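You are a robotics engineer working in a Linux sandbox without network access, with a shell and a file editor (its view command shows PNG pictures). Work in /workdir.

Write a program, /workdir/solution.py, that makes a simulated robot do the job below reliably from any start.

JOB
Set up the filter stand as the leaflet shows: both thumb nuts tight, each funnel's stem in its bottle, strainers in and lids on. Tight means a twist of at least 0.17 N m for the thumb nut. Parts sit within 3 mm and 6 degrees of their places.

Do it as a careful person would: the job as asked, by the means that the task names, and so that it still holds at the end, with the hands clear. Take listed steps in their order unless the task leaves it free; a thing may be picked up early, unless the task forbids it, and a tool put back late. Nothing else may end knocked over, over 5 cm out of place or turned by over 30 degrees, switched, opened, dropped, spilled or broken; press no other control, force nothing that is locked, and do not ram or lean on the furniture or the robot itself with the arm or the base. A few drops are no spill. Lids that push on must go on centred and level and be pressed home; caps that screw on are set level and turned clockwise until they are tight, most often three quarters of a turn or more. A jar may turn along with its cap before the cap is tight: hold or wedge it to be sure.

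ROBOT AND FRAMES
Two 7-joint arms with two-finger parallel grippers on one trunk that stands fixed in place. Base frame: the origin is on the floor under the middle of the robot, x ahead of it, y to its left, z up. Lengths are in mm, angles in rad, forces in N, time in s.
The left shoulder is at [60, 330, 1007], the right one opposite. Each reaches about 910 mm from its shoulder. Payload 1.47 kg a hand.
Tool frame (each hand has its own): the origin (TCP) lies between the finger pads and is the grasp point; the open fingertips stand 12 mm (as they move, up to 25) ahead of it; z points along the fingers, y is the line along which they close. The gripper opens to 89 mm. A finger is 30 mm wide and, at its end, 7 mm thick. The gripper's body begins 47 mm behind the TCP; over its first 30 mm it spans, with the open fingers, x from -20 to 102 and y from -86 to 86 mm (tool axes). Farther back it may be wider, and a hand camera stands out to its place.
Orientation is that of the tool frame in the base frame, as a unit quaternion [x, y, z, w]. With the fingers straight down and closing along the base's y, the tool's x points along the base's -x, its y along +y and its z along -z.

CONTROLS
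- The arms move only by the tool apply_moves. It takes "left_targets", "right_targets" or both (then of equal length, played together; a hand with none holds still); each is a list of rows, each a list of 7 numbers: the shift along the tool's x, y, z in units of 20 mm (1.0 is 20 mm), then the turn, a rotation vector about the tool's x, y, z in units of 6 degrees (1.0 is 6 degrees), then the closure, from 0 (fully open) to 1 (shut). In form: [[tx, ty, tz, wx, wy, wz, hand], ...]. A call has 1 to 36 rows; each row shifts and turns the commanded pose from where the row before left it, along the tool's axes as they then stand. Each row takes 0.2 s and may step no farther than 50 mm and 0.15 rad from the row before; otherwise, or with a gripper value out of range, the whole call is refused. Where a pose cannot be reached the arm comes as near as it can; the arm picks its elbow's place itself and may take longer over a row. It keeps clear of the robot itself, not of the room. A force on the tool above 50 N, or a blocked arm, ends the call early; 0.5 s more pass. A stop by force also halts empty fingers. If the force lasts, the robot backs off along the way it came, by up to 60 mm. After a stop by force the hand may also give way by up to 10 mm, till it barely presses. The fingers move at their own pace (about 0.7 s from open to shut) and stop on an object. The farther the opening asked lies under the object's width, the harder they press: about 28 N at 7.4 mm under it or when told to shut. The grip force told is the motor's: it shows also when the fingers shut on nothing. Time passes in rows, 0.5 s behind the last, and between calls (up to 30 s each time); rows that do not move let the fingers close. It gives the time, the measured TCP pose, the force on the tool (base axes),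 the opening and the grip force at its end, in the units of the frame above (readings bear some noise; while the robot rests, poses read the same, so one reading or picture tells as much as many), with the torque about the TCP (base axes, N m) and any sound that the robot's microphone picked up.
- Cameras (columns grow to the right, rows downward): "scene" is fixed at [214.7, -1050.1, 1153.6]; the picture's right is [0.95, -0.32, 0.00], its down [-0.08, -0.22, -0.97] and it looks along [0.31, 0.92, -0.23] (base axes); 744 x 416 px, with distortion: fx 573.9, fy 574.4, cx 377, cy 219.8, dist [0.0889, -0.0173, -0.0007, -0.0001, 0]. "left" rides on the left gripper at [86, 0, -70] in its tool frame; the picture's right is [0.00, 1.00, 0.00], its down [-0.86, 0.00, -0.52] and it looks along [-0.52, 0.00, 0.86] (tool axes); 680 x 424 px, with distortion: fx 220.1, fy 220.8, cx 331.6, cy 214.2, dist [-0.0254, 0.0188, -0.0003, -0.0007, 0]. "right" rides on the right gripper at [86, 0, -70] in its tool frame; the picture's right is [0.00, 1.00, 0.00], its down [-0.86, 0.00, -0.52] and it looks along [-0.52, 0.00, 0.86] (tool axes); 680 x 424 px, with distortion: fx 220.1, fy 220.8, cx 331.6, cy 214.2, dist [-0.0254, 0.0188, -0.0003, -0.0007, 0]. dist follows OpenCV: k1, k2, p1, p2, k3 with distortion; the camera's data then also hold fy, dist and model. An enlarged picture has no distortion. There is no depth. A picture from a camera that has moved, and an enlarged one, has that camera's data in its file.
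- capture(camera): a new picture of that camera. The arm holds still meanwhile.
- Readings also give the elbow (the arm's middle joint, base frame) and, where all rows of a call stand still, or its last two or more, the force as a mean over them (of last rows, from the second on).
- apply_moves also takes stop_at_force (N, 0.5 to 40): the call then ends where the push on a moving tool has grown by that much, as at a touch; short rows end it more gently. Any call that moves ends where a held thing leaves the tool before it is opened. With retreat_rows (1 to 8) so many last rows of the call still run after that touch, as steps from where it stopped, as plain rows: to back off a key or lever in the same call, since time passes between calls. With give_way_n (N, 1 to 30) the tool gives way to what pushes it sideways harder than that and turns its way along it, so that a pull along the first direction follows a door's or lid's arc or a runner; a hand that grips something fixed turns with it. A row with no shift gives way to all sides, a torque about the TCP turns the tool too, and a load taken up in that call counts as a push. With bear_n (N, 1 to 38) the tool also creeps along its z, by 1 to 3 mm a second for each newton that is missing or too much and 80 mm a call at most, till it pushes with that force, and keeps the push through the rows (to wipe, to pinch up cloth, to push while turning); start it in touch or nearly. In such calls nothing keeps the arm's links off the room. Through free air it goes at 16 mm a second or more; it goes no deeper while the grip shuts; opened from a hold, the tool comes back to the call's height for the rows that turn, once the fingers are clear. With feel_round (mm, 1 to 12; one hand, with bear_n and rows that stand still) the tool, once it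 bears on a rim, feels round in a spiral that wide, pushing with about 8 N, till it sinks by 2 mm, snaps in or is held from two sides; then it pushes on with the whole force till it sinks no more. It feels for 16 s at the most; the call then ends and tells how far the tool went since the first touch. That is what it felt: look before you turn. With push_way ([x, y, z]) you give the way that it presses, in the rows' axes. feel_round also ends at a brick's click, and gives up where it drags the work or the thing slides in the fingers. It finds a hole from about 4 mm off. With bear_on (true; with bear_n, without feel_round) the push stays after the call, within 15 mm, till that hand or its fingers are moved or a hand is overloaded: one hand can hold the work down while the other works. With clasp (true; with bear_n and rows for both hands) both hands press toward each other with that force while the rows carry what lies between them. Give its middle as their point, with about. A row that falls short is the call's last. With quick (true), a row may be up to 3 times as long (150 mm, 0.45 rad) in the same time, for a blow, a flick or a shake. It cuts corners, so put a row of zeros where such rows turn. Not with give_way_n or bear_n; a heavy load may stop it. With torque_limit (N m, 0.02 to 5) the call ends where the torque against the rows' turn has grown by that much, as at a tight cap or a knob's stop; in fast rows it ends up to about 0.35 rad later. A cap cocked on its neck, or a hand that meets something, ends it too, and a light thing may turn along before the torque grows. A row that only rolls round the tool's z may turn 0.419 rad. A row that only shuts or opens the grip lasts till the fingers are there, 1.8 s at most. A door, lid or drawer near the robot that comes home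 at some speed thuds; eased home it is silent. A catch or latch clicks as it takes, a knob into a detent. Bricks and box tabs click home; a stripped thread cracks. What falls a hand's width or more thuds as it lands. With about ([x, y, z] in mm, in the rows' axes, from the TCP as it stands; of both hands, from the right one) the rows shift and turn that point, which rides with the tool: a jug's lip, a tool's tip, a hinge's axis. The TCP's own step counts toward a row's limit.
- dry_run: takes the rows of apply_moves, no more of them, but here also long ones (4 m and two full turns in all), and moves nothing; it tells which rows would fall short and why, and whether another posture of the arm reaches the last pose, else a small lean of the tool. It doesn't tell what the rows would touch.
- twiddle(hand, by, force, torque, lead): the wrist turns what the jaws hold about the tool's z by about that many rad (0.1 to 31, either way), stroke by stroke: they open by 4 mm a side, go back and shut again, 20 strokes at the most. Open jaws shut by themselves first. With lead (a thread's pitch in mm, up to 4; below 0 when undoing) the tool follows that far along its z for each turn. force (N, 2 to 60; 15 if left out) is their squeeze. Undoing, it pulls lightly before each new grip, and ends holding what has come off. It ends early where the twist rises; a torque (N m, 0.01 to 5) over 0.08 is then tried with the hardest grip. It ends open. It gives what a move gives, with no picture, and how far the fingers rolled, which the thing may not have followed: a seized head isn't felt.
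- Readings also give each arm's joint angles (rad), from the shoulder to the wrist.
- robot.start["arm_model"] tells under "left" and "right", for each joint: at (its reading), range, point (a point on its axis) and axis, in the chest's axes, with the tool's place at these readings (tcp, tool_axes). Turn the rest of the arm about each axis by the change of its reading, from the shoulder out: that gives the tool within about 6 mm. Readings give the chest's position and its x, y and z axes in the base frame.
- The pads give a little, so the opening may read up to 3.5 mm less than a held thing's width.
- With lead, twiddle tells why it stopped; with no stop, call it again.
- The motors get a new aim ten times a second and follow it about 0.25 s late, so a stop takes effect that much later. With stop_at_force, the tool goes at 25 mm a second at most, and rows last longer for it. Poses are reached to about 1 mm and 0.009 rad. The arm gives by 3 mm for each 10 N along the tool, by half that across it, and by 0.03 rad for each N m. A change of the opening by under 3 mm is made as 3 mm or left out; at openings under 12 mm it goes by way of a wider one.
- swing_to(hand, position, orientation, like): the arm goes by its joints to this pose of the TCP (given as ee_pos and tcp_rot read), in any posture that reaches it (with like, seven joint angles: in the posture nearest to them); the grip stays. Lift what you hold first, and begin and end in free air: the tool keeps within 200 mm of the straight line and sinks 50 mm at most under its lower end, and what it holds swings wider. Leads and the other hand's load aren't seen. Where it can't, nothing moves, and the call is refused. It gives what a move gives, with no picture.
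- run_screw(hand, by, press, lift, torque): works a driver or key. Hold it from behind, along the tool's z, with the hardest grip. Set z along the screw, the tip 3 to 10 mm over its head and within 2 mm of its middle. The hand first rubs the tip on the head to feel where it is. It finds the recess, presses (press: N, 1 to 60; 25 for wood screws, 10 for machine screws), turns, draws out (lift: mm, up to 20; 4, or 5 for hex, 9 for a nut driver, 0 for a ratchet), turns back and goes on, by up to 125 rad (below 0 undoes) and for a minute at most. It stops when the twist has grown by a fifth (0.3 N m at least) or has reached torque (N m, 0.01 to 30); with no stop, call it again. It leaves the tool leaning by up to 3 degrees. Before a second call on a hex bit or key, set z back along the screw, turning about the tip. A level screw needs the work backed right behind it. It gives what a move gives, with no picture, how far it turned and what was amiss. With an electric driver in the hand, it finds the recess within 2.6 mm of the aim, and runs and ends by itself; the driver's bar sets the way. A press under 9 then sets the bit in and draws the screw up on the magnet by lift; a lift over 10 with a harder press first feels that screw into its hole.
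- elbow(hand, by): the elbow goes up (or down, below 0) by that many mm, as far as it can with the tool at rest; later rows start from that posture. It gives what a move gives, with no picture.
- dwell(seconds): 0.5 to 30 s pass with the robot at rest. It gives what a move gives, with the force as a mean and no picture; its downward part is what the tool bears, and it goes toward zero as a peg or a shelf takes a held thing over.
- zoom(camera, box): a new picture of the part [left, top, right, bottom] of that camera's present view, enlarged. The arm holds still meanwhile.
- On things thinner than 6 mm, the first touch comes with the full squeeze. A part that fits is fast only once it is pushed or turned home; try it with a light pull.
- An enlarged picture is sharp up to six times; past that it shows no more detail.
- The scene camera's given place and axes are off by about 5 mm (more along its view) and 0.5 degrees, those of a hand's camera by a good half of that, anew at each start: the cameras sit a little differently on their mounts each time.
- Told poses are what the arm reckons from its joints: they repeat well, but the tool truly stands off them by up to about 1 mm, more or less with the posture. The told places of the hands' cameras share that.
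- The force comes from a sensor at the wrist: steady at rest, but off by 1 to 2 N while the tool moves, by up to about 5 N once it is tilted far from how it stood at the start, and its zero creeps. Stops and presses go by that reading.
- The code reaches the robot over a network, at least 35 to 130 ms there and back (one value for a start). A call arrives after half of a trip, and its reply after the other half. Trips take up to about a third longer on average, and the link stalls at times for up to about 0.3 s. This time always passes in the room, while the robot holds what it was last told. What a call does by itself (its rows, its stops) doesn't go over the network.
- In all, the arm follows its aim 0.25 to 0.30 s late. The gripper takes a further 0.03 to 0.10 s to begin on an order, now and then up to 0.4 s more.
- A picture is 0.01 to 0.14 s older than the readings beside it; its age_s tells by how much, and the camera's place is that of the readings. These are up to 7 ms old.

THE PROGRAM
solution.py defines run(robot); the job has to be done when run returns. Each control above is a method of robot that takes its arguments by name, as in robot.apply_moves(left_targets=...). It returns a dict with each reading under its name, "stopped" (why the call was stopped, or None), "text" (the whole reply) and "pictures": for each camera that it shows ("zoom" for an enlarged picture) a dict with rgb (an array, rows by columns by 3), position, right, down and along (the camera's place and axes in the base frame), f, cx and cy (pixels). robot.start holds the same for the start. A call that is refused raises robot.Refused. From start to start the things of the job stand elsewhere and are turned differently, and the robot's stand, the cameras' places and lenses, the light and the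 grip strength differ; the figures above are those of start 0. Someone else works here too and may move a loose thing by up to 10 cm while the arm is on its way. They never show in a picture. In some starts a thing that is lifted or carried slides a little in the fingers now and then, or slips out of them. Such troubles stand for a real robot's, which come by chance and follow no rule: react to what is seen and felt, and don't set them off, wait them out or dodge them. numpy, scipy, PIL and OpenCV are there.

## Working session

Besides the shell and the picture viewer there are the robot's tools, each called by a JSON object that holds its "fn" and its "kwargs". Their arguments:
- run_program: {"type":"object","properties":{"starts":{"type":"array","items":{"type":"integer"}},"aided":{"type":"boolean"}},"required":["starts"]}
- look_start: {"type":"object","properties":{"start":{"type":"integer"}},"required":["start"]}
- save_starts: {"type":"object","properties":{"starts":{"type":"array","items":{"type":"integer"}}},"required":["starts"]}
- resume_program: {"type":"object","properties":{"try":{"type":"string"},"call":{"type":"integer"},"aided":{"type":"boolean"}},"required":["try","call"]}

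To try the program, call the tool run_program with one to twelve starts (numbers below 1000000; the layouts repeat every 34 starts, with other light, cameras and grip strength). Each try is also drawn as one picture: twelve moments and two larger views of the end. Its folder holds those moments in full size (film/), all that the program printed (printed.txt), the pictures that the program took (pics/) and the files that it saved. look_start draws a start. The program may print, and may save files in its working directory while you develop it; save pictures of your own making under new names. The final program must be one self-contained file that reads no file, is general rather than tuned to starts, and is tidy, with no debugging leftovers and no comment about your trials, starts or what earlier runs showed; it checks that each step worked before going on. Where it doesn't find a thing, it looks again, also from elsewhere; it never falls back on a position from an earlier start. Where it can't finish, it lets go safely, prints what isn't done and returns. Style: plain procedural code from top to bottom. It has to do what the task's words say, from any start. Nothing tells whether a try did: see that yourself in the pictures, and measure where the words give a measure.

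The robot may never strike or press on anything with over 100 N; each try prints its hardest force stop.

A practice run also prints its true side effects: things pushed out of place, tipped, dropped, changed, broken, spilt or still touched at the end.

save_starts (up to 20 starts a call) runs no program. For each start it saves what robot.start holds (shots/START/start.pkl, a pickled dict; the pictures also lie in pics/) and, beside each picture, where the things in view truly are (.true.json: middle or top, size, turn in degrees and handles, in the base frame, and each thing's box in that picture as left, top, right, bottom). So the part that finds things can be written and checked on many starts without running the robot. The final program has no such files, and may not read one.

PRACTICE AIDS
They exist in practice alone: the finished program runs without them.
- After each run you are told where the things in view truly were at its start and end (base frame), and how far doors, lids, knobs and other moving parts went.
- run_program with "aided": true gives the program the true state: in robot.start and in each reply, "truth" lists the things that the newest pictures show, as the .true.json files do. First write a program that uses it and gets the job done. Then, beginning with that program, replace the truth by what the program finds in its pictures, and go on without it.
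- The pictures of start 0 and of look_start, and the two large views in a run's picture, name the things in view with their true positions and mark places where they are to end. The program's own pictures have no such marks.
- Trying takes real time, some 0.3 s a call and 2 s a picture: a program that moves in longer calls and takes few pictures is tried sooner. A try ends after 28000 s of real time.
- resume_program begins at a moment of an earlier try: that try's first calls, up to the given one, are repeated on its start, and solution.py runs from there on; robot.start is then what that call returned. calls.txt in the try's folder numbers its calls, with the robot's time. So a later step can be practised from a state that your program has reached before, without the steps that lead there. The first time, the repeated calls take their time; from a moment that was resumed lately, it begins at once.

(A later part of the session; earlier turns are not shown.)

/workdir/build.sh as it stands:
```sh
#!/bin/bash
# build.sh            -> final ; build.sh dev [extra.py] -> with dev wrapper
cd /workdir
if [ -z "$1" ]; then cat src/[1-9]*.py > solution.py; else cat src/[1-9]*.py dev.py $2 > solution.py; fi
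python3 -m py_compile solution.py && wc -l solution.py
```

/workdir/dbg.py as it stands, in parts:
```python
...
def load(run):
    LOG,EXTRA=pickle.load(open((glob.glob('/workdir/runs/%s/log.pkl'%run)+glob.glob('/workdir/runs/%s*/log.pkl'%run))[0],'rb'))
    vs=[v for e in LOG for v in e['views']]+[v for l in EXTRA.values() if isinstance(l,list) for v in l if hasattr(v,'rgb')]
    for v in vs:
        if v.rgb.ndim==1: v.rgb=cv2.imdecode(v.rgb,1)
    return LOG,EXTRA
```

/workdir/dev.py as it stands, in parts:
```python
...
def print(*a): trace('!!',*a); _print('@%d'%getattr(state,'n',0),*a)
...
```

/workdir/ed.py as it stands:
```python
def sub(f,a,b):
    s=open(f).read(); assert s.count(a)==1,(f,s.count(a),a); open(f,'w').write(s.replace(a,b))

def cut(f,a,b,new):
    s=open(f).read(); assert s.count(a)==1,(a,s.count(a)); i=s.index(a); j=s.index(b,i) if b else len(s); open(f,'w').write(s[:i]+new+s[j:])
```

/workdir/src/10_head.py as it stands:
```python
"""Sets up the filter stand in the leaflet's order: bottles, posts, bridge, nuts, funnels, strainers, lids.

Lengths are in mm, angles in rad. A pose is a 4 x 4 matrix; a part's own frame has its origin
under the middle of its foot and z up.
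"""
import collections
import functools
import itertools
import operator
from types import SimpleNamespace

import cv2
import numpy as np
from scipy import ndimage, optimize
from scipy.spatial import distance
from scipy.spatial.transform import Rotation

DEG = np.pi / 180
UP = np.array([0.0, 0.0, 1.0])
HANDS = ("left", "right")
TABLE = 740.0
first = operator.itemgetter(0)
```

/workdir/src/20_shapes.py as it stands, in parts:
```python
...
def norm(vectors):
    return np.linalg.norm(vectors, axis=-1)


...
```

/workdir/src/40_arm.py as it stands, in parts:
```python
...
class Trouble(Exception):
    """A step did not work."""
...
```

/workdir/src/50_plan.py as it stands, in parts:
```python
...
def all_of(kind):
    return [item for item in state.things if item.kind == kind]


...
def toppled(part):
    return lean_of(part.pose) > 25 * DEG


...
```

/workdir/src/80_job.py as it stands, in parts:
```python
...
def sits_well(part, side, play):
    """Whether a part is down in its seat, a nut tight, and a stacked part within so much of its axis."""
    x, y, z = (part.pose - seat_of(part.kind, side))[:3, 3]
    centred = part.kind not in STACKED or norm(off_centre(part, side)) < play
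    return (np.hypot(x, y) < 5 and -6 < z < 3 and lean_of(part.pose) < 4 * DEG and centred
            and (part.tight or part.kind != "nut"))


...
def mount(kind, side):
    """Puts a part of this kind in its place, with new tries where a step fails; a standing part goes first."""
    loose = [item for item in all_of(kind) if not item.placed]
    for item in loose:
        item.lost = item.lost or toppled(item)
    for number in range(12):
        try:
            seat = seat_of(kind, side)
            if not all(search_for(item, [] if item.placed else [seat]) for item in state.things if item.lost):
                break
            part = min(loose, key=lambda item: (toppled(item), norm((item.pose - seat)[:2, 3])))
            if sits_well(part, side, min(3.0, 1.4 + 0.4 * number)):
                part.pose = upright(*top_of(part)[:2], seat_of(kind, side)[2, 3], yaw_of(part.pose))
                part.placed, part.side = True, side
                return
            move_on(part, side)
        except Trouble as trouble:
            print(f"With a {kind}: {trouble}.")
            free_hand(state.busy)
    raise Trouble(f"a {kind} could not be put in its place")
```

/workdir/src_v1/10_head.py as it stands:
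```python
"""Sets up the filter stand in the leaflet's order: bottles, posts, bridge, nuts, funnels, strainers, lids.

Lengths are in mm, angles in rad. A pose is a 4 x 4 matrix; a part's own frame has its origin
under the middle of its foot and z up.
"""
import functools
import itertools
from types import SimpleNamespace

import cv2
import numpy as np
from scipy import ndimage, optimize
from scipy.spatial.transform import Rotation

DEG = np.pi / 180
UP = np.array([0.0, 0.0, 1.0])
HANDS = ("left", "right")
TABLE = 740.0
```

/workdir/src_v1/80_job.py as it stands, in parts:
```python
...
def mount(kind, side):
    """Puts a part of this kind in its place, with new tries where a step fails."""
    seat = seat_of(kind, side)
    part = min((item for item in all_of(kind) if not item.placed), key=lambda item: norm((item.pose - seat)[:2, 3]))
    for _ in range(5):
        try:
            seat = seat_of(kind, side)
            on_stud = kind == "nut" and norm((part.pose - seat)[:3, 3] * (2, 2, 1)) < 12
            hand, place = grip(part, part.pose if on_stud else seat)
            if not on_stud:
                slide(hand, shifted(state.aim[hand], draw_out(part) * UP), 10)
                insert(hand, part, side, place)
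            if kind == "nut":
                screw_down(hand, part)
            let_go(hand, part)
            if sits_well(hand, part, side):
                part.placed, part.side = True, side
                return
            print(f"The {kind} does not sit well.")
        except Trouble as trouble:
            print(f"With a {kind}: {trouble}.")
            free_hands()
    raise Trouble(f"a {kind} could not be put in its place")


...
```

```bash
cd /workdir && cat src/50_plan.py
```

```text
# ---------------------------------------------------------------- keeping clear of things

def thing(kind, pose):
    """A thing on the table: where it is, where it was first found, and where it stood when it was last taken."""
    return SimpleNamespace(kind=kind, pose=pose, home=pose, stood=pose, placed=kind == "base", lost=False, tight=False,
                           failed=[])


def all_of(kind):
    return [item for item in state.things if item.kind == kind]


def move_to(item, pose):
    """Gives a thing a new pose; the base and the parts in place on it move as one."""
    if item.kind == "base" and pose[:3, 0] @ item.pose[:3, 0] < 0:
        pose = pose @ frame(turn=np.pi * UP)
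    change = pose @ inverse(item.pose)
    for other in [other for other in state.things if other.placed] if item.placed else [item]:
        other.pose = change @ other.pose


def box_points(low, high, spacing):
    axes = [np.linspace(a, b, int(np.ceil((b - a) / spacing)) + 1) for a, b in zip(low, high)]
    points = np.stack(np.meshgrid(*axes), axis=-1).reshape(-1, 3)
    return points[((points == low) | (points == high)).any(axis=1)]


def hand_points(width):
    return points_of_hand(round(width))


@functools.cache
def points_of_hand(width):
    return np.vstack([box_points(low, high, 8 if high[2] > -30 else 14) for low, high in hand_boxes(width)])


def fingertips(width):
    return [(x, side * (width / 2 + out), tip_reach(width)) for x in (-15, 0, 15) for side in (-1, 1) for out in (0, 8)]


@functools.cache
def part_points(kind):
    points = []
    for body in SHAPES[kind]:
        for z in np.linspace(body.z[0], body.z[-1], int((body.z[-1] - body.z[0]) / 12) + 2) if body.solid else ():
            a, b = np.interp(z, body.z, body.a), np.interp(z, body.z, body.b)
            angle = np.arange(12) * np.pi / 6
            points.append(np.c_[a * np.cos(angle), a * np.sin(angle), z + 0 * angle] if body.round
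                          else box_points(np.array([-a, -b, z]), np.array([a, b, z]), 12))
    return np.vstack(points)


def gap_to(item, points):
    """The least distance from the points to a thing, its holes taken as filled."""
    x, y, z = carry(inverse(item.pose), points).T
    gap = np.inf
    for body in SHAPES[item.kind]:
        if body.solid:
            a, b = np.interp(z, body.z, body.a), np.interp(z, body.z, body.b)
            side = np.hypot(x, y) - a if body.round else np.maximum(abs(x) - a, abs(y) - b)
            beyond = np.maximum(body.z[0] - z, z - body.z[-1])
            gaps = np.where((side > 0) & (beyond > 0), np.hypot(side, beyond), np.maximum(side, beyond))
            gap = min(gap, gaps.min())
    return gap


def clearance(points, items):
    low, high = points.min(axis=0) - 170, points.max(axis=0) + 170
    near = [item for item in items if ((item.pose[:2, 3] > low[:2]) & (item.pose[:2, 3] < high[:2])).all()]
    points = points[points[:, 2] < TABLE + 280]
    return min([gap_to(item, points) for item in near if len(points)] + [100.0])


def wall_y():
    """The side wall, taken to stand as close beside the parts as it can."""
    return max([485.0] + [max(item.home[1, 3] + 100, item.pose[1, 3] + 30) for item in state.things])


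def leaflet_x():
    """The foot of the leaflet, which leans back from behind the parts, taken to stand as close to them as it can."""
    return max([725.0] + [max(item.home[0, 3] + 45, item.pose[0, 3] + 30) for item in state.things])


def room_clearance(points):
    """The gap to the side wall and to the leaflet."""
    return min(wall_y() - points[:, 1].max(), (leaflet_x() + 0.45 * (points[:, 2] - TABLE) - points[:, 0]).min())


def gaps_at(hand, joints, points, items):
    """In a posture, the gaps from the hand's points to the things, from the arm to them, and from both to the room."""
    tool, axes, pivots = forward(hand, joints)
    wrist, elbow, points = pivots[5], pivots[3], carry(tool, points)
    forearm = axes[4] * np.sign(axes[4] @ (elbow - wrist))
    balls = np.vstack([wrist + np.outer((-50, 0, 50), axes[5]), wrist + np.outer((70, 140, 210), forearm),
                       carry(tool, [(0, 0, -247), (0, 0, -200)])])
    return np.array([clearance(points, items), min(clearance(balls, items), balls[:, 2].min() - TABLE) - 50,
                     min(room_clearance(points), room_clearance(balls) - 50, wall_y() - 135 - elbow[1])])


def crossings(hand, start, over, last):
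    """Ways across from one posture to another, each as (stops of a swing or None for a straight move, postures)."""
    straight = postures_along(hand, start, over)
    if abs(straight[-1] - last).max() < 0.45 and all(supple(hand, joints) for joints in straight[1:]):
        yield None, straight
    for count in (1, 2, 3):
        stops = [posture(hand, over[len(over) * i // count]) for i in range(1, count)] + [last]
        if all(supple(hand, joints) for joints in stops[:-1]):
            yield stops, np.vstack([np.linspace(a, b, 2 + 16 // count) for a, b in zip([start] + stops, stops)])


def route(hand, goal):
    """The lowest way to a pose that keeps clear of everything: the poses up, over and down, and a swing's stops."""
    start, held = state.aim[hand], state.held[hand]
    points = np.vstack([hand_points(width)[::3] for width in (width_of(hand), 88.8 * (1 - state.closure[hand]))])
    if held:
        points = np.vstack([hand_points(width_of(hand))[::3], carry(held.in_hand, part_points(held.kind))])
    items = [item for item in state.things if item is not held]
    now, wanted = follow(hand, joints_of(hand), start), posture(hand, goal)
    needed = [np.minimum((16, 10, 10), gaps_at(hand, joints, points, items) - 2) for joints in (now, wanted)]
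    short = norm(goal[:2, 3] - start[:2, 3]) < 30 and norm(turn_of(inverse(start) @ goal)) < 0.3
    level = TABLE + (120 if state.surveyed else 230)
    drop = max(pose[2, 3] - carry(pose, points)[:, 2].min() for pose in (start, goal))
    limit = max(628, stretch(hand, start), stretch(hand, goal))
    best = (-np.inf,)
    for height in (min(start[2, 3], goal[2, 3]) if short else level + drop) + np.arange(0, 240, 20):
        tops = [within_reach(hand, shifted(pose, max(0, height - pose[2, 3]) * UP), limit) for pose in (start, goal)]
        up, down = steps_to(start, tops[0], 30), steps_to(tops[1], goal, 30)
        rise, fall = postures_along(hand, now, up), postures_along(hand, wanted, steps_to(goal, tops[1], 30))
        over = [within_reach(hand, pose, limit) for pose in between(hand, *tops, 30, wrist=rise[-1][6])]
        ends = min((gaps_at(hand, joints, points, items) - least).min()
                   for leg, least in zip((rise, fall), needed) for joints in leg)
        for stops, postures in crossings(hand, rise[-1], over, fall[-1]):
            near = short and not stops
            least = np.maximum(np.minimum(*needed), (-np.inf if near else 20, -np.inf, -np.inf))
            sag = 0 if near else min(carry(forward(hand, joints)[0], points)[:, 2].min() for joints in postures) - level
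            margin = min(ends, sag + 10, *((gaps_at(hand, q, points, items) - least).min() for q in postures))
            if margin >= 0:
                return up, over, down, stops
            if margin > best[0] + 1:
                best = margin, up, over, down, stops
    if best[0] < -20:
        raise Trouble(f"no clear way for the {hand} hand")
    return best[1:]


def travel(hand, goal):
    """Takes a hand to a pose in free air, with the other hand out of the way."""
    other = HANDS[1 - HANDS.index(hand)]
    if state.busy == other:
        park(other)
    state.busy = hand
    up, over, down, stops = route(hand, goal)
    if not stops:
        return glide(hand, up + over + down)
    glide(hand, [state.aim[hand]] + up)
    for stop in stops:
        swing(hand, stop)
    return glide(hand, over[-1:] + down)


def park(hand):
    travel(hand, tool_pose((480, 300, 1400), 0, 70 * DEG) if hand == "left" else tool_pose((420, -470, 1100), 0))
    state.busy = None


# ---------------------------------------------------------------- choosing a grip

# Ways to hold a part: the width there, the lowest and the highest place for the fingertips, and how far they may
# reach past its axis where it lies. The second ones (stem, rim) serve only to turn a part that has toppled.
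Grip = collections.namedtuple("Grip", "width low high room")
GRIPS = {"bottle": [Grip(48, 38, 62, 22)], "post": [Grip(14, 108, 130, 5.5)], "bridge": [Grip(58, 1.5, 10.5, 0)],
         "nut": [Grip(24, 1.5, 11.5, 10)], "funnel": [Grip(54, 69.5, 80.5, 25), Grip(7.2, 5, 28, 6)],
         "strainer": [Grip(54, 41.8, 49.5, 25)], "lid": [Grip(14, 13.5, 25, 5), Grip(54, 1.5, 14, 15)]}

# How far a part goes down from where it enters until it sits.
ENTRY = {"bottle": 6, "post": 18, "bridge": 23.5, "nut": 11.5, "funnel": 68, "strainer": 40, "lid": 6}

# The thread's pitch, and half of the turn that the hand gives a nut in one stroke.
PITCH, STROKE = 1.25, 45 * DEG

# For a change of grip on the table: the lean (degrees) at which a part may be let go, and at which it then rests.
RELEASES = {"bottle": ((0, 0), (90, 90)), "post": ((90, 90),), "bridge": ((0, 0),), "nut": ((0, 0), (25, 0), (90, 90)),
            "funnel": ((70.5, 70.5), (100, 70.5), (180, 180)), "strainer": ((58, 58), (95, 58), (180, 180)),
            "lid": ((0, 0), (24, 0), (138.5, 138.5))}


def resting(kind, x, y, z, lean, yaw):
    """The pose of a part whose top leans toward yaw, with its middle over x, y and its lowest point at z."""
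    pose = frame(turn=yaw * UP) @ frame(turn=(0, lean, 0)) @ frame((0, 0, -height_of(kind) / 2))
    return shifted(pose, (x, y, z - carry(pose, part_points(kind))[:, 2].min()))


def toppled(part):
    return lean_of(part.pose) > 25 * DEG


@functools.cache
def grip_on(kind, grip, heading, tilt, along, lying):
    """The tool's pose in the frame of a part that it holds at a tilt from its axis; None if the palm is in the way.

    The more the hand is tilted, the farther the leading corner of its fingertips reaches past the axis.
    """
    width, low, high, room = grip
    slant, side, flipped = np.arcsin(abs(np.sin(tilt))), -1 if tilt < 0 else 1, abs(tilt) > np.pi / 2
    past = min(8, slant / (3 * DEG) - 15, room - 30 * np.cos(slant) if lying and slant > 0.9 else np.inf)
    tool = (frame(turn=heading * UP) @ tool_pose((side * past + along, 0, high if flipped else low), 0, tilt)
            @ frame((15 * (-side if flipped else side), 0, -tip_reach(width))))
    body = np.vstack([box_points(*box, 4) for box in hand_boxes(width)[[0, 2, 3]]])
    return tool if gap_to(thing(kind, np.eye(4)), carry(tool, body)) > 3 else None


def lifted(tool, rise):
    """The pose drawn up, square to the line along which the fingers close."""
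    way = UP - tool[2, 1] * tool[:3, 1]
    return shifted(tool, rise * way / way[2])


def rise_over(part, tool):
    """How far the hand goes up from its grip until the fingertips are level with the part's top."""
    return carry(part.pose, part_points(part.kind))[:, 2].max() - carry(tool, fingertips(part.grip.width))[:, 2].min()


def draw_out(part):
    """How far a part has to go straight up to be free of what it stands in."""
    foot = part.pose[None, :3, 3] + UP
    holders = [item for item in state.things if item is not part and gap_to(item, foot) < 3]
    return max([0] + [item.pose[2, 3] + height_of(item.kind) - part.pose[2, 3] for item in holders]) + 18


def grip_cost(hand, tool, width, opening, lift, items):
    """How awkward it is to work at this pose and up to lift above it; inf where it can't be done."""
    if tool[2, 2] > -np.cos(60 * DEG) or abs(tool[2, 1]) > 0.55:
        return np.inf
    roll = abs(wrap(heading_of(tool) - bearing(hand, tool[:3, 3])))
    reach = max(stretch(hand, tool), stretch(hand, shifted(tool, lift * UP)))
    if roll > 150 * DEG or reach > 633:
        return np.inf
    points, tips = carry(tool, hand_points(opening)), carry(tool, fingertips(width))
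    room = room_clearance(points)
    if room < -15 or min(points[:, 2].min(), tips[:, 2].min(), TABLE + clearance(tips, items)) < TABLE - 1.5:
        return np.inf
    points = np.vstack([carry(lifted(tool, 2), hand_points(opening)),
                        carry(lifted(tool, 25), hand_points(opening))[points[:, 2] < tool[2, 3] + 70]])
    bridge = [item for item in items if item.kind == "bridge" and item.placed]
    gap = clearance(points, [item for item in items if not (item.kind == "bridge" and item.placed)])
    if min(gap, clearance(points, bridge)) < 0.5:
        return np.inf
    blind = clearance(carry(tool, np.linspace((86, 0, -70), (20, 0, 10), 8)), items) < 12
    return (20 / (gap + 1) + max(0, 25 - room) / 8 + max(0, reach - 600) / 15 + (roll / (150 * DEG)) ** 2 * 0.7 + blind
            + np.arccos(min(1.0, -tool[2, 2])) / (24 * DEG) + 4 * abs(tool[2, 1]))


def grips_at(part, pose, choices, task):
    """For each choice (hand, grip, tilt, along) that can "take", "rest" or "seat" a part at a pose: (cost, tool)."""
    kind, grips = part.kind, {}
    items = [item for item in state.things if item is not part]
    margin, rise = (16, draw_out(part)) if task == "take" else (9, ENTRY[kind] + 6 if task == "seat" else 28)
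    strokes = kind == "nut" and task == "seat"
    for hand, grip, tilt, along in choices:
        headings = np.arange(0, 360, {"post": 90, "bridge": 180, "nut": 30}.get(kind, 15)) * DEG
        if strokes:
            headings = bearing(hand, pose[:3, 3]) - yaw_of(pose) + STROKE * np.array([1, 0, -1])
        holds = [grip_on(kind, grip, heading, tilt, along, toppled(part)) for heading in headings]
        tools = [pose @ hold for hold in holds if hold is not None]
        options = [(grip_cost(hand, tool, grip.width, grip.width + margin, rise, items), tool) for tool in tools]
        options = [(max(options, key=first)[0], tools[0])] if strokes and tools else sorted(options, key=first)
        for cost, tool in options[:6]:
            if cost < np.inf and comfortable(hand, joints := posture(hand, tool), tool):
                if (gaps_at(hand, joints, hand_points(grip.width + margin), items)[1:] > (5, -15)).all():
                    grips[hand, grip, tilt, along] = cost + abs(along) / 40 + 3 * GRIPS[kind].index(grip), tool
                    break
    return grips


def best_pair(part, picks, places):
    """The cheapest choice that works at both ends, as (cost, choice, tool's pose at the one end and at the other)."""
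    pairs = [(picks[choice][0] + places[choice][0] + 3 * part.failed.count(choice), choice, picks[choice][1],
              places[choice][1]) for choice in picks if choice in places]
    return min(pairs, key=first, default=(np.inf,))


def rests_for(part):
    """Poses on bare table at which a part may be let go, each with the pose that it then takes; near ones first."""
    kind, room = part.kind, cv2.distanceTransform(state.bare.astype(np.uint8), cv2.DIST_L2, 5) * CELL
    items = [item for item in state.things if item is not part]
    spots = [(x, y) for x in range(360, int(leaflet_x()) - 40, 40) for y in range(-360, int(wall_y()) - 80, 40)]
    for x, y in sorted(spots, key=lambda spot: norm(spot - part.pose[:2, 3])):
        for leans in RELEASES[kind][:None if toppled(part) else 1]:
            for yaw in np.arange(0, 360, 30 if leans[0] or kind == "bridge" else 360) * DEG:
                poses = [resting(kind, x, y, TABLE, lean * DEG, yaw) for lean in leans]
                points = carry(poses[1], part_points(kind))
                if sample(room, (points[None, :, :2] - CORNER) / CELL).min() > 20 and clearance(points, items) > 25:
                    yield poses


def plan_move(part, seat):
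    """The best move of a part: to its seat or, where no one grip does that, to a rest on the table on the way there.

    Gives the choice of grip, the tool's poses at both ends, and the pose at that rest or None.
    """
    grips = GRIPS[part.kind][:None if toppled(part) else 1]
    tilts = np.arange(-176, 180, 8) if toppled(part) else np.arange(0, 60, 8)
    alongs = (0, -20, 20, -40, 40) if part.kind == "bridge" else (0,)
    choices = list(itertools.product(HANDS, grips, tilts * DEG, alongs))
    places = grips_at(part, seat, [choice for choice in choices if choice[1] == grips[0]], "seat")
    picks = places if seat is part.pose else grips_at(part, part.pose, choices, "take")
    best = *best_pair(part, picks, places), None
    rests = rests_for(part) if picks and places and best[0] == np.inf else ()
    for number, (release, rest) in enumerate(rests):
        cost, *move = best_pair(part, picks, grips_at(part, release, picks, "rest"))
        if cost < best[0]:
            cost += min(30, best_pair(part, grips_at(part, rest, places, "take"), places)[0])
            best = (cost, *move, rest) if cost < best[0] else best
        if best[0] < min(picks.values(), key=first)[0] + 6 + number / 8:
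            break
    if best[0] == np.inf:
        raise Trouble(f"no grip reaches the {part.kind} and its place")
    return best[1:]
```

```bash
cd /workdir && cat src/65_find.py src/70_survey.py; cat dev.py xq.py st.sh rs.sh
```

```text
# ---------------------------------------------------------------- finding the parts

# The plan of the table: the x and y of its corner, its cells' size, and its columns (along x) and rows.
CORNER, CELL, CELLS = np.array([270.0, -520.0]), 1.5, (420, 770)

# Colours as (green / the table's green, red / green, blue / green).
COLOURS = {"base": (0.5, 0.8, 1.22), "rack": (0.8, 1.2, 0.76), "bridge": (1.15, 1.0, 0.98), "lid": (0.32, 2.8, 0.98),
           "bottle": (0.44, 1.42, 0.66), "funnel": (0.62, 0.95, 1.0), "strainer": (0.32, 0.96, 1.02),
           "nut": (0.38, 1.0, 1.0)}

# The heights above the table at which a part may stand, the height and radii of its ring, and where its colour is.
RINGS = {"lid": ((0,), 9.5, (27,), 18), "bottle": ((0,), 92, (10.5,), 15), "funnel": ((0, 10), 82, (27, 24.6), 9),
         "strainer": ((0, 38), 51, (27, 23.3), 9), "nut": ((26, 0), 13, (12.2,), 8),
         "bridge": ((0, 5, 10), 12, (24,), 27)}


def tint_of(view):
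    """The picture's log colours against the table's, and a fourth channel that is 0 where the gripper is."""
    if view.tint is None:
        pixels = view.rgb[::6, ::6].reshape(-1, 3).astype(np.float32) + 3
        light = pixels.mean(axis=1)
        table = (np.ptp(pixels, axis=1) < 0.22 * light) & (light > np.percentile(light, 35))
        tint = np.log((view.rgb.astype(np.float32) + 3) / np.median(pixels[table] if table.any() else pixels, axis=0))
        rows, columns = np.mgrid[4:tint.shape[0]:8, 4:tint.shape[1]:8]
        rays = np.stack([(columns - view.cx) / view.fx, (rows - view.cy) / view.fy, np.ones(rows.shape)], axis=-1)
        clear = in_sight(view, carry(view.pose, 400 * rays.reshape(-1, 3))) | (rows.ravel() < 8)
        clear = cv2.resize(clear.reshape(rows.shape).astype(np.float32), tint.shape[1::-1]) > 0.99
        view.tint = np.dstack([tint, clear]).astype(np.float32)
    return view.tint


def from_above(views, z):
    """The level at height z as the pictures show it: its mean colour, and the edges on which they agree."""
    colour, edges = np.zeros((*CELLS[::-1], 3), np.float32), np.zeros(CELLS[::-1], np.complex64)
    count = np.zeros(CELLS[::-1], np.float32)
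    level = np.array([[CELL, 0, CORNER[0]], [0, CELL, CORNER[1]], [0, 0, z], [0, 0, 1]])
    for view in views:
        lens = np.array([[view.fx, 0, view.cx], [0, view.fy, view.cy], [0, 0, 1]])
        plan = cv2.warpPerspective(tint_of(view), lens @ inverse(view.pose)[:3] @ level, CELLS,
                                   flags=cv2.INTER_LINEAR | cv2.WARP_INVERSE_MAP)
        seen = cv2.erode((plan[..., 3] > 0.99).astype(np.uint8), np.ones((3, 3)))
        left, top, width, height = cv2.boundingRect(seen)
        if width and height:
            part = np.s_[top:top + height, left:left + width]
            plan, seen = plan[part][..., :3], seen[part]
            slope = cv2.Scharr(plan, cv2.CV_32F, 1, 0) + 1j * cv2.Scharr(plan, cv2.CV_32F, 0, 1)
            doubled = (slope ** 2).sum(axis=2)
            edges[part] += seen * doubled / (abs(doubled) + 2.0)
            colour[part] += seen[..., None] * plan
            count[part] += seen
    return colour / np.maximum(count, 1)[..., None], edges / (count + 0.3)


def likeness(kind, colour):
    """From 0 to 1, how near log colours are to a part's own."""
    red, green, blue = np.moveaxis(colour, -1, 0)
    off = (np.stack([green, red - green, blue - green], axis=-1) - np.log(COLOURS[kind]).astype(np.float32))
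    return np.exp(-0.5 * norm(off / np.float32((0.3, 0.3 if kind == "lid" else 0.11, 0.15))) ** 2)


def along_ring(image, radius, edges=False):
    """For each cell, the mean of a plan along a ring round it, or how well its edges follow that ring."""
    steps = np.arange(-int(radius / CELL) - 3, int(radius / CELL) + 4) * CELL
    spot = steps[None] + 1j * steps[:, None]
    ring = np.exp(-0.5 * (abs(spot) - radius) ** 2)
    ring /= ring.sum()
    if not edges:
        return cv2.filter2D(image, -1, ring)
    ring = ring * np.exp(2j * np.angle(spot))
    return cv2.filter2D(image.real.copy(), -1, ring.real) + cv2.filter2D(image.imag.copy(), -1, ring.imag)


def ring_spots(kind, views):
    """Poses at which the pictures show a part's ring in its colour, the clearest first."""
    feet, height, radii, tinted = RINGS[kind]
    spots = []
    for foot in feet:
        colour, edges = from_above(views, TABLE + foot + height)
        score = (np.mean([along_ring(edges, radius, edges=True) for radius in radii], axis=0)
                 * np.sqrt(np.maximum(along_ring(likeness(kind, colour), tinted), 0)))
        if kind in ("funnel", "strainer"):
            score *= 1 - along_ring(likeness("rack", colour), 25.5)
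        for row, column in zip(*np.nonzero((score == ndimage.maximum_filter(score, 15)) & (score > 0.08))):
            spots.append((score[row, column], upright(*(CORNER + CELL * np.array([column, row])), TABLE + foot)))
    return sorted(spots, key=lambda spot: -spot[0])


def patch_spots(kind, views):
    """Poses that the large patches of a part's colour give, the largest first."""
    colour, _ = from_above(views, TABLE + height_of(kind))
    mask = cv2.morphologyEx((likeness(kind, colour) > 0.35).astype(np.uint8), cv2.MORPH_OPEN, np.ones((5, 5)))
    full = 4 * SHAPES[kind][0].a[0] * SHAPES[kind][0].b[0] / CELL ** 2
    spots = []
    for contour in cv2.findContours(mask, cv2.RETR_EXTERNAL, cv2.CHAIN_APPROX_SIMPLE)[0]:
        middle, (length, width), angle = cv2.minAreaRect(contour)
        if length * width > 0.45 * full:
            yaw = (angle + 90 * (length < width)) * DEG
            spots.append((min(length * width / full, 1), upright(*(CORNER + CELL * np.array(middle)), TABLE, yaw)))
    return sorted(spots, key=lambda spot: -spot[0])


def bridge_spots(views):
    """Poses that pairs of rings give which lie as far apart as the bridge's holes."""
    spots = []
    for (one, a), (other, b) in itertools.combinations(ring_spots("bridge", views)[:30], 2):
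        x, y, z = (a - b)[:3, 3]
        if abs(np.hypot(x, y) - 2 * BOTTLE_X) < 5 and abs(z) < 6:
            spots.append((np.sqrt(one * other), upright(*(a + b)[:3, 3] / 2, np.arctan2(y, x))))
    return sorted(spots, key=lambda spot: -spot[0])


def best_views(kind, pose, views, count=3):
    """The pictures that show a part at this pose most nearly whole and from above."""
    points = carry(pose, part_points(kind))
    ranks = [in_sight(view, points).mean() - norm((view.pose - pose)[:2, 3]) / 2000 for view in views]
    return [views[i] for i in np.argsort(ranks)[::-1][:count] if ranks[i] > 0.4]


def find(kind, views, count, known):
    """Up to so many parts of a kind that the pictures show apart from the known things, the surest first."""
    if kind in ("base", "rack"):
        spots, freedom = patch_spots(kind, views), free(25, 25, yaw=6)
    elif kind == "bridge":
        spots, freedom = bridge_spots(views), None
    else:
        spots, freedom = ring_spots(kind, views), free(3, 3)
    solid = [item for item in known if item.kind not in ("rack", "block")]
    for rack in (item for item in known if item.kind == "rack" and kind in ("funnel", "strainer")):
        spots = [(clearness, pose) for clearness, pose in spots
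                 if (gap_to(rack, pose[None, :3, 3] * (1, 1, 0) + (TABLE + 40) * UP) < 0) == (pose[2, 3] > TABLE)]
    found, tried = [], []
    for clearness, pose in spots:
        top = carry(pose, [(0, 0, height_of(kind))])
        taken = any(gap_to(item, top * (1, 1, 0) + item.pose[2, 3] * UP + 0.9 * height_of(item.kind) * UP) < 5
                    for item in solid)
        again = any(norm((pose - other)[:3, 3]) < 8 for other in tried)
        if taken or again or len(tried) >= count + 4 or (found and clearness < 0.3 * spots[0][0]):
            continue
        tried.append(pose)
        ways = free(4, 4, 6, 18, 5, 3, pose) if freedom is None else freedom
        pose, score, _ = fit(kind, pose, best_views(kind, pose, views), ways, solid, spacing=3.0)
        if score > SURE[kind]:
            found.append((score * np.sqrt(clearness), thing(kind, pose)))
    parts = []
    for _, part in sorted(found, key=lambda pair: -pair[0]):
        if all(norm((part.pose - other.pose)[:2, 3]) > 22 for other in parts):
            parts.append(part)
    return parts[:count]


def find_posts(nuts, views):
    """The block and its posts, which stand in a row beside the two nuts."""
    x, y, _ = (nuts[0].pose - nuts[-1].pose)[:3, 3] if nuts else (0, 0, 0)
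    options = []
    for yaw in np.arctan2(y, x) + np.array([0, np.pi]) if abs(np.hypot(x, y) - 60) < 5 else ():
        block = upright(*(nuts[0].pose + nuts[1].pose)[:2, 3] / 2, TABLE, yaw) @ frame((0, 25, 0))
        for nut in nuts:
            nut.pose = upright(*nut.pose[:3, 3], yaw)
        poses = [block @ frame((side * 30, 22, 6)) for side in (-1, 1)]
        fits = [fit("post", pose, best_views("post", pose, views), free(2, 2), spacing=3.0) for pose in poses]
        posts = [thing("post", pose) for pose, score, _ in fits if score > SURE["post"]]
        options.append((sum(score for _, score, _ in fits), [thing("block", block)] + posts))
    return max(options, key=lambda option: option[0])[1] if options else []


# The share of its outline that has to lie on edges for a part to count as seen.
SURE = {"base": 0.25, "rack": 0.2, "bridge": 0.22, "lid": 0.25, "bottle": 0.22, "funnel": 0.15, "strainer": 0.15,
        "nut": 0.28, "post": 0.2}

# ---------------------------------------------------------------- looking over the table

LOOKOUTS = (("left", 420, 100), ("left", 630, 120), ("left", 630, 320), ("left", 420, 320),
            ("right", 420, -130), ("right", 630, -90), ("right", 630, -310), ("right", 420, -330))
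COUNTS = {"base": 1, "rack": 1, "bridge": 1, "lid": 2, "bottle": 2, "strainer": 2, "funnel": 2, "nut": 2, "post": 2}

# The leans (degrees) at which a part may come to rest on level ground.
LEANS = {"base": (), "bridge": (), "bottle": (0, 90), "post": (0, 90), "nut": (0, 90), "lid": (0, 138.5),
         "funnel": (0, 70.5, 180), "strainer": (0, 58, 69, 180)}


def go_over(hand, x, y):
    spot = np.array([x, y, 1060.0])
    state.closure[hand] = 0.0
    travel(hand, tool_pose(spot, 0.5 * bearing(hand, spot), 28 * DEG))


def look_down(hand, x, y, again=False):
    """Two pictures of the table under a lookout; looking again, from a little aside."""
    go_over(hand, x + 50 * again, y - 40 * again)
    if hand not in state.calibrated and calibrate(hand):
        state.calibrated.add(hand)
    return [zoom(hand, (170, top, 510, top + 212)) for top in (10, 110)]


def without(view, items):
    """The picture with these things blotted out."""
    tint, mask = tint_of(view).copy(), np.ones(view.rgb.shape[:2], np.uint8)
    for item in items:
        pixels, depth = project(view, carry(item.pose, part_points(item.kind)))
        if depth.min() > 30:
            hull = cv2.convexHull(pixels.astype(np.int32))
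            cv2.polylines(cv2.fillPoly(mask, [hull], 0), [hull], True, 0, 7)
    tint[..., 3] *= mask
    return SimpleNamespace(**{**vars(view), "tint": tint})


def survey():
    """Finds the stand's parts and what holds them, and maps the rest of the table."""
    views = []
    for again in (False, True):
        for lookout in LOOKOUTS:
            views += look_down(*lookout, again)
        for view in views:
            view.pose = view.told @ state.correction[view.hand]
        things = []
        for kind in COUNTS:
            nuts = [item for item in things if item.kind == "nut"]
            things += find_posts(nuts, views) if kind == "post" else find(kind, views, COUNTS[kind], things)
        missing = [kind for kind in COUNTS for _ in range(COUNTS[kind] - sum(item.kind == kind for item in things))]
        if not missing and len(state.calibrated) == 2:
            break
    colour, edges = from_above(views, TABLE)
    areas, _ = ndimage.label((abs(edges) < 0.3) & (colour != 0).any(axis=2) & (colour.min(axis=2) > -0.6))
    state.bare = areas == np.bincount(areas[areas > 0]).argmax()
    state.old_edges = np.max([abs(from_above([without(view, things)], TABLE + 10)[1]) for view in views], axis=0)
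    state.things, state.surveyed = things, True
    for kind in missing:
        if kind != "rack":
            state.things.append(thing(kind, upright(500, 0, 0)))
            if not search_for(state.things[-1]):
                raise Trouble("a part is missing")


def new_spots(kind, views, known, old_edges):
    """The x and y of places where the pictures show edges that were not there before, the likeliest first."""
    colour, edges = from_above([without(view, known) for view in views], TABLE + 10)
    new = cv2.GaussianBlur(np.maximum(abs(edges) - cv2.dilate(old_edges, np.ones((5, 5))), 0), (0, 0), 15 / CELL)
    if kind in COLOURS:
        new *= 0.4 + cv2.GaussianBlur(likeness(kind, colour), (0, 0), 10 / CELL)
    cells = np.argwhere((new == ndimage.maximum_filter(new, 31)) & (new > 0.01))
    return [CORNER + CELL * cell[::-1] for cell in sorted(cells, key=lambda cell: -new[tuple(cell)])]


def edge_map(view, known, blur):
    """A picture's edges outside the known parts, each as the cosine and sine of twice its slope's direction."""
    du, dv, grain = slopes_of(view)
    doubled = ((du + 1j * dv) ** 2).sum(axis=2)
    doubled *= without(view, known).tint[..., 3] / (abs(doubled) + 4 * grain ** 2)
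    return cv2.GaussianBlur(np.dstack([doubled.real, doubled.imag]).astype(np.float32), (0, 0), blur)


def sweep(kind, spot, ground, views, known):
    """For each lean at which a part may rest, the poses near a spot that lay its outline best on edges."""
    steps = np.arange(-30 - height_of(kind) / 4, 30 + height_of(kind) / 4, 3)
    shifts = np.stack(np.meshgrid(steps, steps, 0), axis=-1).reshape(-1, 3)
    parts = [item for item in known if item.kind in ENTRY]
    maps = [edge_map(view, parts, 1.3 * view.fx / norm(view.pose[:3, 3] - (*spot, ground))) for view in views]
    for lean in LEANS[kind]:
        options = []
        for yaw in np.arange(0, 360, 6 if kind == "post" else 12 if lean % 180 else 360) * DEG:
            pose, scores = resting(kind, *spot, ground, lean * DEG, yaw), 0
            for view, edges in zip(views, maps):
                points, ways = outline(kind, carry(inverse(pose), view.pose[:3, 3]), 4.0)
                pixels, ahead = (project(view, carry(pose, points + t * ways))[0] for t in (0, 0.1))
                across = -np.exp(2j * np.angle((ahead - pixels) @ (1, 1j)))
                found = sample(edges, project(view, carry(pose, points) + shifts[:, None])[0])
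                scores = scores + (found[..., 0] * across.real + found[..., 1] * across.imag).mean(axis=1)
            options.append((scores.max(), shifted(pose, shifts[scores.argmax()])))
        yield from (pose for _, pose in sorted(options, key=first)[-3:])


def loose_freedoms(kind, pose):
    """How a part that is not held may be off from where it was seen: first as it usually is, then at the worst."""
    if kind in ("base", "bridge"):
        return [free(4, 4, 2, 3, 2, 1.5, pose) if kind == "bridge" else free(6, 6, yaw=3)]
    yaw = 8 if 25 * DEG < lean_of(pose) < 155 * DEG else 2 * (kind == "post")
    return [free(5, 5, yaw=yaw), np.vstack([free(9, 9, 4), free(roll=9, pitch=9, yaw=4 * (kind == "post"), axes=pose)])]


def in_its_colour(kind, pose, views, known):
    """Whether the pictures show a part's colour where it would lie at this pose."""
    points = 0.8 * carry(pose, part_points(kind)) + 0.2 * middle_of(kind, pose)
    colours = np.vstack([sample(tint_of(view), project(view, points[None])[0])[0, in_sight(view, points, known), :3]
                         for view in views])
    return kind not in COLOURS or (len(colours) > 0 and likeness(kind, np.median(colours, axis=0)) > 0.03)


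def best_match(kind, spot, guesses, views, known):
    """The score and the pose of what fits the pictures best: a guess, or a part that has come to rest near a spot."""
    grounds = [TABLE] + [TABLE + height_of(item.kind) for item in known if item.kind in ("base", "rack", "block")
                         and gap_to(item, np.array([[*spot, TABLE + 1]])) < 10]
    trials = [(pose, freedom) for pose in guesses for freedom in loose_freedoms(kind, pose)]
    trials += [(pose, loose_freedoms(kind, pose)[0]) for z in grounds for pose in sweep(kind, spot, z, views, known)]
    twins = [item for item in known if item.kind == kind]
    fits = [fit(kind, pose, views, freedom, known, middle_of(kind, pose)) for pose, freedom in trials]
    return max([(score, pose) for pose, _, score in fits if in_its_colour(kind, pose, views, known)
                and clearance(carry(pose, part_points(kind)), twins) > -4], key=first, default=(0.0, None))


def look_closely(part, spot, guesses, known):
    """Looks from two sides whether a lost part lies at a spot; after failed grips the match has to be better."""
    hand, (x, y) = "left" if spot[1] > 0 else "right", np.clip(spot - (80, 0), (420, -280), (660, 250))
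    views, reach = [], np.ptp(part_points(part.kind), axis=0).max() / 2
    for aside in (-70, 70):
        go_over(hand, x, y + aside)
        views.append(close_up(hand, np.array([[*spot, TABLE], [*spot, TABLE + 90]]), 45 + reach))
    near = [pose for pose in guesses if norm(middle_of(part.kind, pose)[:2] - spot) < 50]
    score, pose = best_match(part.kind, spot, near, views, known)
    found = score > (0.16 if part.kind == "strainer" else 0.21) + 0.01 * len(part.failed)
    if found:
        move_to(part, pose)
    return found


def search_for(part, guesses=()):
    """Seeks a part where it was last, then where the lookouts show anything new; tells whether it was found."""
    known = [item for item in state.things if item is not part and not item.lost]
    guesses, last = [part.pose, part.stood, *guesses], middle_of(part.kind, part.pose)[:2]
    lookouts = sorted(LOOKOUTS, key=lambda lookout: norm(lookout[1:] - last + (80, 0)))
    views, tried, spots = [], [], [last]
    for group, again in (([], False), (lookouts[:2], False), (lookouts[2:], False), (lookouts, True)):
        for lookout in group:
            views += look_down(*lookout, again)
        if views:
            found = [item.pose for item in find(part.kind, views, 1, known)] if part.kind in COLOURS else []
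            spots = new_spots(part.kind, views, known, state.old_edges * (not again))
            guesses, spots = guesses + found, [pose[:2, 3] for pose in found] + spots
        for spot in [spot for spot in spots if all(norm(spot - other) > 25 for other in tried)][:1 + len(group)]:
            tried.append(spot)
            if look_closely(part, spot, guesses, known):
                part.lost = False
                return True
    print(f"A {part.kind} is not found.")
    return False


# ======== development wrapper
import pickle as _pk, time as _tm, os as _os, sys as _sys, copy as _cp, traceback as _tb
LOG=[]; VERBOSE=[True]; EXTRA={'survey':[]}; SHORT=[]
np.set_printoptions(suppress=True,linewidth=250,precision=2)
_out=open('trace.txt','w'); _print=print
def trace(*a): _print(*a,file=_out,flush=True)
def print(*a): trace('!!',*a); _print('@%d'%getattr(state,'n',0),*a)
def pstr(p): return '%s r%s'%(p[:3,3].round(2),(turn_of(p)/DEG).round(2))
_call=call
def call(control,**k):
    try: r=_call(control,**k)
    except Trouble as t: print('REFUSED',t,np.round(k.get('like',0),2),joints_of(k.get('hand',state.busy))); raise
    state.n=getattr(state,'n',0)+1
    ex=[l for l in r['text'].split('\n') if not l.startswith(('left_','right_','time','chest','left joints','right joints','stops so','hardest'))]
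    if control not in('zoom','capture'):
        h=k.get('hand') or ('left' if 'left_targets' in k else 'right' if 'right_targets' in k else state.busy or 'right')
        fn=[f.name for f in _tb.extract_stack()[:-1] if f.name not in('drive','glide','slide','<listcomp>')][-1]
        trace('   #%d %.0fs %s %s'%(state.n,r['time'],fn,h[0]),len(k.get(h+'_targets',[])),r[h+'_ee_pos'],'F',r[h+'_force'],'T',r[h+'_torque'],'w',r[h+'_gripper_width'],r[h+'_gripper_force'],'Ey',int(r[h+'_elbow'][1]),'J',np.round(r[h+'_joint angles'],1),ex or '')
    return r
_make_view=make_view
def make_view(*a,**k):
    v=_make_view(*a,**k); v.n=getattr(state,'n',0); return v
def small(v):
    if not hasattr(v,'copy'):
        v.copy=SimpleNamespace(**{**vars(v),'tint':None,'rgb':cv2.imencode('.jpg',v.rgb,[1,95,cv2.IMWRITE_JPEG_SAMPLING_FACTOR,cv2.IMWRITE_JPEG_SAMPLING_FACTOR_444])[1].ravel()})
    v.copy.pose=v.pose; return v.copy
_T0=_tm.time()
_fit=fit
def fit(kind,pose,views,freedom,others=(),pivot=None,spacing=2.0):
    r=_fit(kind,pose,views,freedom,others,pivot,spacing)
    if not views or QUIET[0]: return r
    LOG.append(dict(kind=kind,start=pose,views=[small(v) for v in views],freedom=np.array(freedom),others=[SimpleNamespace(kind=o.kind,pose=o.pose.copy()) for o in others],k=dict(pivot=pivot,spacing=spacing),result=r))
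    fn=[f.name for f in _tb.extract_stack()[:-1] if f.name not in('refit','best_fit','<listcomp>')][-1]
    trace('  fit%d @%d'%(len(LOG)-1,views[-1].n),fn,kind,pstr(r[0]),'d',(r[0]-pose)[:3,3].round(1),'s %.2f w %.2f'%r[1:])
    return r
_look_down=look_down
def look_down(*a,**k):
    v=_look_down(*a,**k); EXTRA['survey']+=[small(x) for x in v]; return v
_choose=plan_move
def plan_move(part,goal):
    t=_tm.time(); r=_choose(part,goal); trace(' grip',r[0][0],'w %d tilt %.0f along %d'%(r[0][1].width,r[0][2]/DEG,r[0][3]),'head %.0f %.0f'%(heading_of(r[1])/DEG,heading_of(r[2])/DEG),'from',pstr(part.pose),'rest',None if r[3] is None else pstr(r[3]),'%.1fs'%(_tm.time()-t)); return r
_search=search_for
def search_for(part,*a):
    trace('== search @%d'%state.n,part.kind,pstr(part.pose)); checkpoint(('search',part.kind)); r=_search(part,*a); r and print('found',part.kind,middle_of(part.kind,part.pose).round(),'lean %.0f'%(lean_of(part.pose)/DEG)); return r
_match=best_match
def best_match(kind,spot,guesses,views,known):
    QUIET[0]=True; t=_tm.time(); r=_match(kind,spot,guesses,views,known); QUIET[0]=False
    LOG.append(dict(kind=kind,start=r[1],views=[small(v) for v in views],spot=spot,guesses=guesses,others=[SimpleNamespace(kind=o.kind,pose=o.pose.copy()) for o in known],result=(r[1] if r[1] is not None else np.eye(4),r[0],0)))
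    trace('  match%d @%d'%(len(LOG)-1,state.n),kind,spot.round(),'s %.2f'%r[0],r[1] is not None and (middle_of(kind,r[1]).round(),round(lean_of(r[1])/DEG)),'%.0fs'%(_tm.time()-t)); return r
QUIET=[False]
_lih=look_in_hand
def look_in_hand(hand,part):
    a=part.in_hand; _lih(hand,part); D=part.in_hand@inverse(a); trace(' inhand',(carry(D,(0,0,12))-(0,0,12)).round(2),(turn_of(D)/DEG).round(2))
_insert=insert
def insert(hand,part,side,place):
    _insert(hand,part,side,place); trace(' depth',(part.pose-seat_of(part.kind,side))[:3,3].round(2))
_look_back=look_back
def look_back(hand,part,side):
    _look_back(hand,part,side)
    if part.kind in STACKED: trace(' offcentre',part.kind,-off_centre(part,side).round(2),'%.1f'%norm(off_centre(part,side)))
def checkpoint(tag):
    d={k:v for k,v in vars(state).items() if k not in('robot','reading','lens')}
    d['lens']={h:SimpleNamespace(**{**vars(v),'rgb':v.rgb.shape}) for h,v in state.lens.items()}
    if 'old_edges' in d: CK['maps']=(d.pop('old_edges').astype(np.float16),d.pop('bare'))
    cp={id(o):SimpleNamespace(**{**vars(o),'failed':[],'grip':tuple(getattr(o,'grip',()) or ())}) for o in state.things}
    d['things']=list(cp.values()); d['held']={h:o and cp[id(o)] for h,o in state.held.items()}
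    CK[state.n]=_pk.dumps((tag,d))
CK={}
def restore(robot,run,n):
    import glob
    ck=_pk.load(open(glob.glob('/workdir/runs/%s*/ck.pkl'%run)[0],'rb')); tag,d=_pk.loads(ck[n])
    if 'maps' in ck: state.old_edges,state.bare=ck['maps'][0].astype(np.float32),ck['maps'][1]
    vars(state).update(d); state.robot=robot; state.reading=robot.start
    for v in state.lens.values(): v.rgb=np.zeros(v.rgb,np.uint8)
    for o in state.things: vars(o).update({**vars(thing(o.kind,o.pose)),**vars(o)}); o.placed|=o.kind=='base'; o.grip=Grip(*o.grip) if len(getattr(o,'grip',()))==4 else GRIPS.get(o.kind,[None])[0]
    return tag
_mount=mount
def mount(kind,side):
    trace('=====',kind,side,'@%d'%state.n,'real %.0f cpu %.0f rss %d'%(_tm.time()-_T0,_tm.process_time(),__import__('resource').getrusage(0).ru_maxrss/1000)); checkpoint(('mount',kind,side)); _mount(kind,side)
_screw=screw_down
def screw_down(hand,nut,*a):
    trace('== screw @%d'%state.n); checkpoint(('screw',hand,*a)); _screw(hand,nut,*a)
def dump():
    _pk.dump((LOG,EXTRA),open('log.pkl','wb')); _pk.dump(CK,open('ck.pkl','wb'))
NAMES={'filter stand base':'base','funnel bridge':'bridge','square post':'post','catch bottle':'bottle','plastic funnel':'funnel','cone strainer':'strainer','strainer lid':'lid','thumb nut':'nut','funnel rack':'rack'}
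def true_things(tr):
    return [thing(NAMES[t['name']],upright(t['centre'][0],t['centre'][1],t['foot_top_z'][0],t['yaw']*DEG)) for t in tr if t['name'] in NAMES]
_run=run
def run(robot):
    try: _run(robot)
    finally: dump()

# quick scan: no screwing
def screw_down(hand,nut): state.held[hand]=None; nut.tight=True
_sw=sits_well
def sits_well(part,*a): return part.tight or _sw(part,*a)
_lb=look_back
def look_back(hand,part,side):
    if part.kind=='nut': part.pose=shifted(seat_of('nut',side),8*UP)
    else: _lb(hand,part,side)
#!/bin/bash
# st.sh run [from-regex] [to-regex] : compact trace
f=$(ls -d /workdir/runs/$1* | head -1)/trace.txt
sed -n "/${2:-.}/,/${3:-ZZZZ}/p" $f | sed 's/ T \[[^]]*\]//; s/; the commanded pose.*//; s/  */ /g' | cut -c1-${W:-200}
#!/bin/bash
# rs.sh run n [until] [extras]: build a resume program
echo "RESUME=('$1',$2); UNTIL='${3:-lid}'" > /workdir/x0.py; /workdir/build.sh dev "${4-xq.py} x5.py x0.py"
```

```bash
cd /workdir && ls shots/0 shots/0/pics | head -20; python3 -c "
import json,glob
f=glob.glob('shots/0/**/*scene*.true.json',recursive=True)[0]
d=json.load(open(f)); 
print(type(d)); 
for t in (d if isinstance(d,list) else d.get('things',d))[:4]: print(t)
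"; ls runs | tail -12; ls runs/033_start107; cat x5.py
```

```text
shots/0:
pics
start.pkl

shots/0/pics:
000_left.json
000_left.png
000_left.true.json
000_right.json
000_right.png
000_right.true.json
000_scene.json
000_scene.png
000_scene.true.json
<class 'dict'>
{'name': 'filter stand base', 'centre': [625.0, -41.0, 752.0], 'size': [216.0, 96.0, 24.0], 'yaw': -99.0, 'tilt': 0, 'foot_top_z': [740.0, 764.0], 'box': [378, 265, 449, 315]}
{'name': 'funnel bridge', 'centre': [488.0, -21.0, 756.0], 'size': [212.0, 58.0, 12.0], 'yaw': 92.0, 'tilt': 0, 'foot_top_z': [750.0, 762.0], 'box': [314, 270, 374, 315]}
{'name': 'square post', 'centre': [763.0, -267.0, 831.0], 'size': [14.0, 14.0, 170.0], 'yaw': -95.0, 'tilt': 0, 'foot_top_z': [746.0, 916.0], 'box': [530, 230, 547, 319]}
{'name': 'catch bottle', 'centre': [472.0, -190.0, 786.0], 'size': [48.0, 48.0, 92.0], 'yaw': 127.0, 'tilt': 0, 'foot_top_z': [740.0, 832.0], 'box': [344, 280, 374, 340]}
027_start50
028_start50
029_start28
030_start28
031_start28
032_start29
033_start100
033_start101
033_start107
033_start114
033_start118
033_start125
calls.txt
ck.pkl
film
film.png
log.pkl
pics
printed.txt
solution.py
trace.txt

def run(robot):
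    try:
        _print(restore(robot,*RESUME))
        for o in state.things:
            o.failed=[]
            if o.placed and o.kind=='bridge': o.pose=upright(*o.pose[:2,3],892.5,yaw_of(o.pose))
        far = 1 if all_of("base")[0].pose[0, 0] > 0 else -1
        for kind in ("bottle", "post", "bridge", "nut", "funnel", "strainer", "lid"):
            for order in (1, -1)[:COUNTS[kind]]:
                if any(o.placed and o.side==order*far for o in all_of(kind)): continue
                try: mount(kind,order*far)
                except Trouble as t: print('FAILED',t); return
            if kind==UNTIL: break
        park(state.busy); print('done')
    finally: dump()
```

```bash
cd /workdir && python3 - <<'E'
from ed import sub
sub('src/80_job.py','''    """Puts a part of this kind in its place, with new tries where a step fails; a standing part goes first."""
    loose = [item for item in all_of(kind) if not item.placed]
    for item in loose:
        item.lost = item.lost or toppled(item)
''','''    """Puts a part of this kind in its place, with new tries where a step fails.

    A toppled part goes first, as it may roll away, unless no grip reaches it yet.
    """
    loose = [item for item in all_of(kind) if not item.placed]
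    for item in loose:
        item.lost, item.cornered = item.lost or toppled(item), False
''')
sub('src/80_job.py','''            part = min(loose, key=lambda item: (toppled(item), norm((item.pose - seat)[:2, 3])))
            if sits_well(part, side, min(3.0, 1.4 + 0.4 * number)):''','''            part = min(loose, key=lambda item: ((way := norm((item.pose - seat)[:2, 3])) > 15, item.cornered,
                                                not toppled(item), way))
            if sits_well(part, side, min(3.0, 1.1 + 0.4 * number)):''')
sub('src/50_plan.py','''    if best[0] == np.inf:
        raise Trouble(f"no grip''','''    part.cornered = best[0] == np.inf
    if part.cornered:
        raise Trouble(f"no grip''')
sub('src/50_plan.py','''                           failed=[])''','''                           cornered=False, failed=[])''')
E
grep -n "optimize" src/* | head; ./build.sh dev; python3 lint.py | head
```

```text
src/10_head.py:14:from scipy import ndimage, optimize
src/30_fit.py:136:            stiffness = np.einsum("ni,tn,nj->tij", effect, pull.sum(axis=2), effect, optimize=True)
1740 solution.py
unused true_things
unused VERBOSE
unused _os
unused restore
unused _cp
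unused SHORT
unused _sys
long 1663 146     ex=[l for l in r['text'].split('\n') if not l.startswith
long 1665 122         h=k.get('hand') or ('left' if 'left_targets' in k el
long 1667 264         trace('   #%d %.0fs %s %s'%(state.n,r['time'],fn,h[0
```

```bash
cd /workdir && sed -i 's/from scipy import ndimage, optimize/from scipy import ndimage/' src/10_head.py && ./build.sh dev
```

```text
1740 solution.py
```

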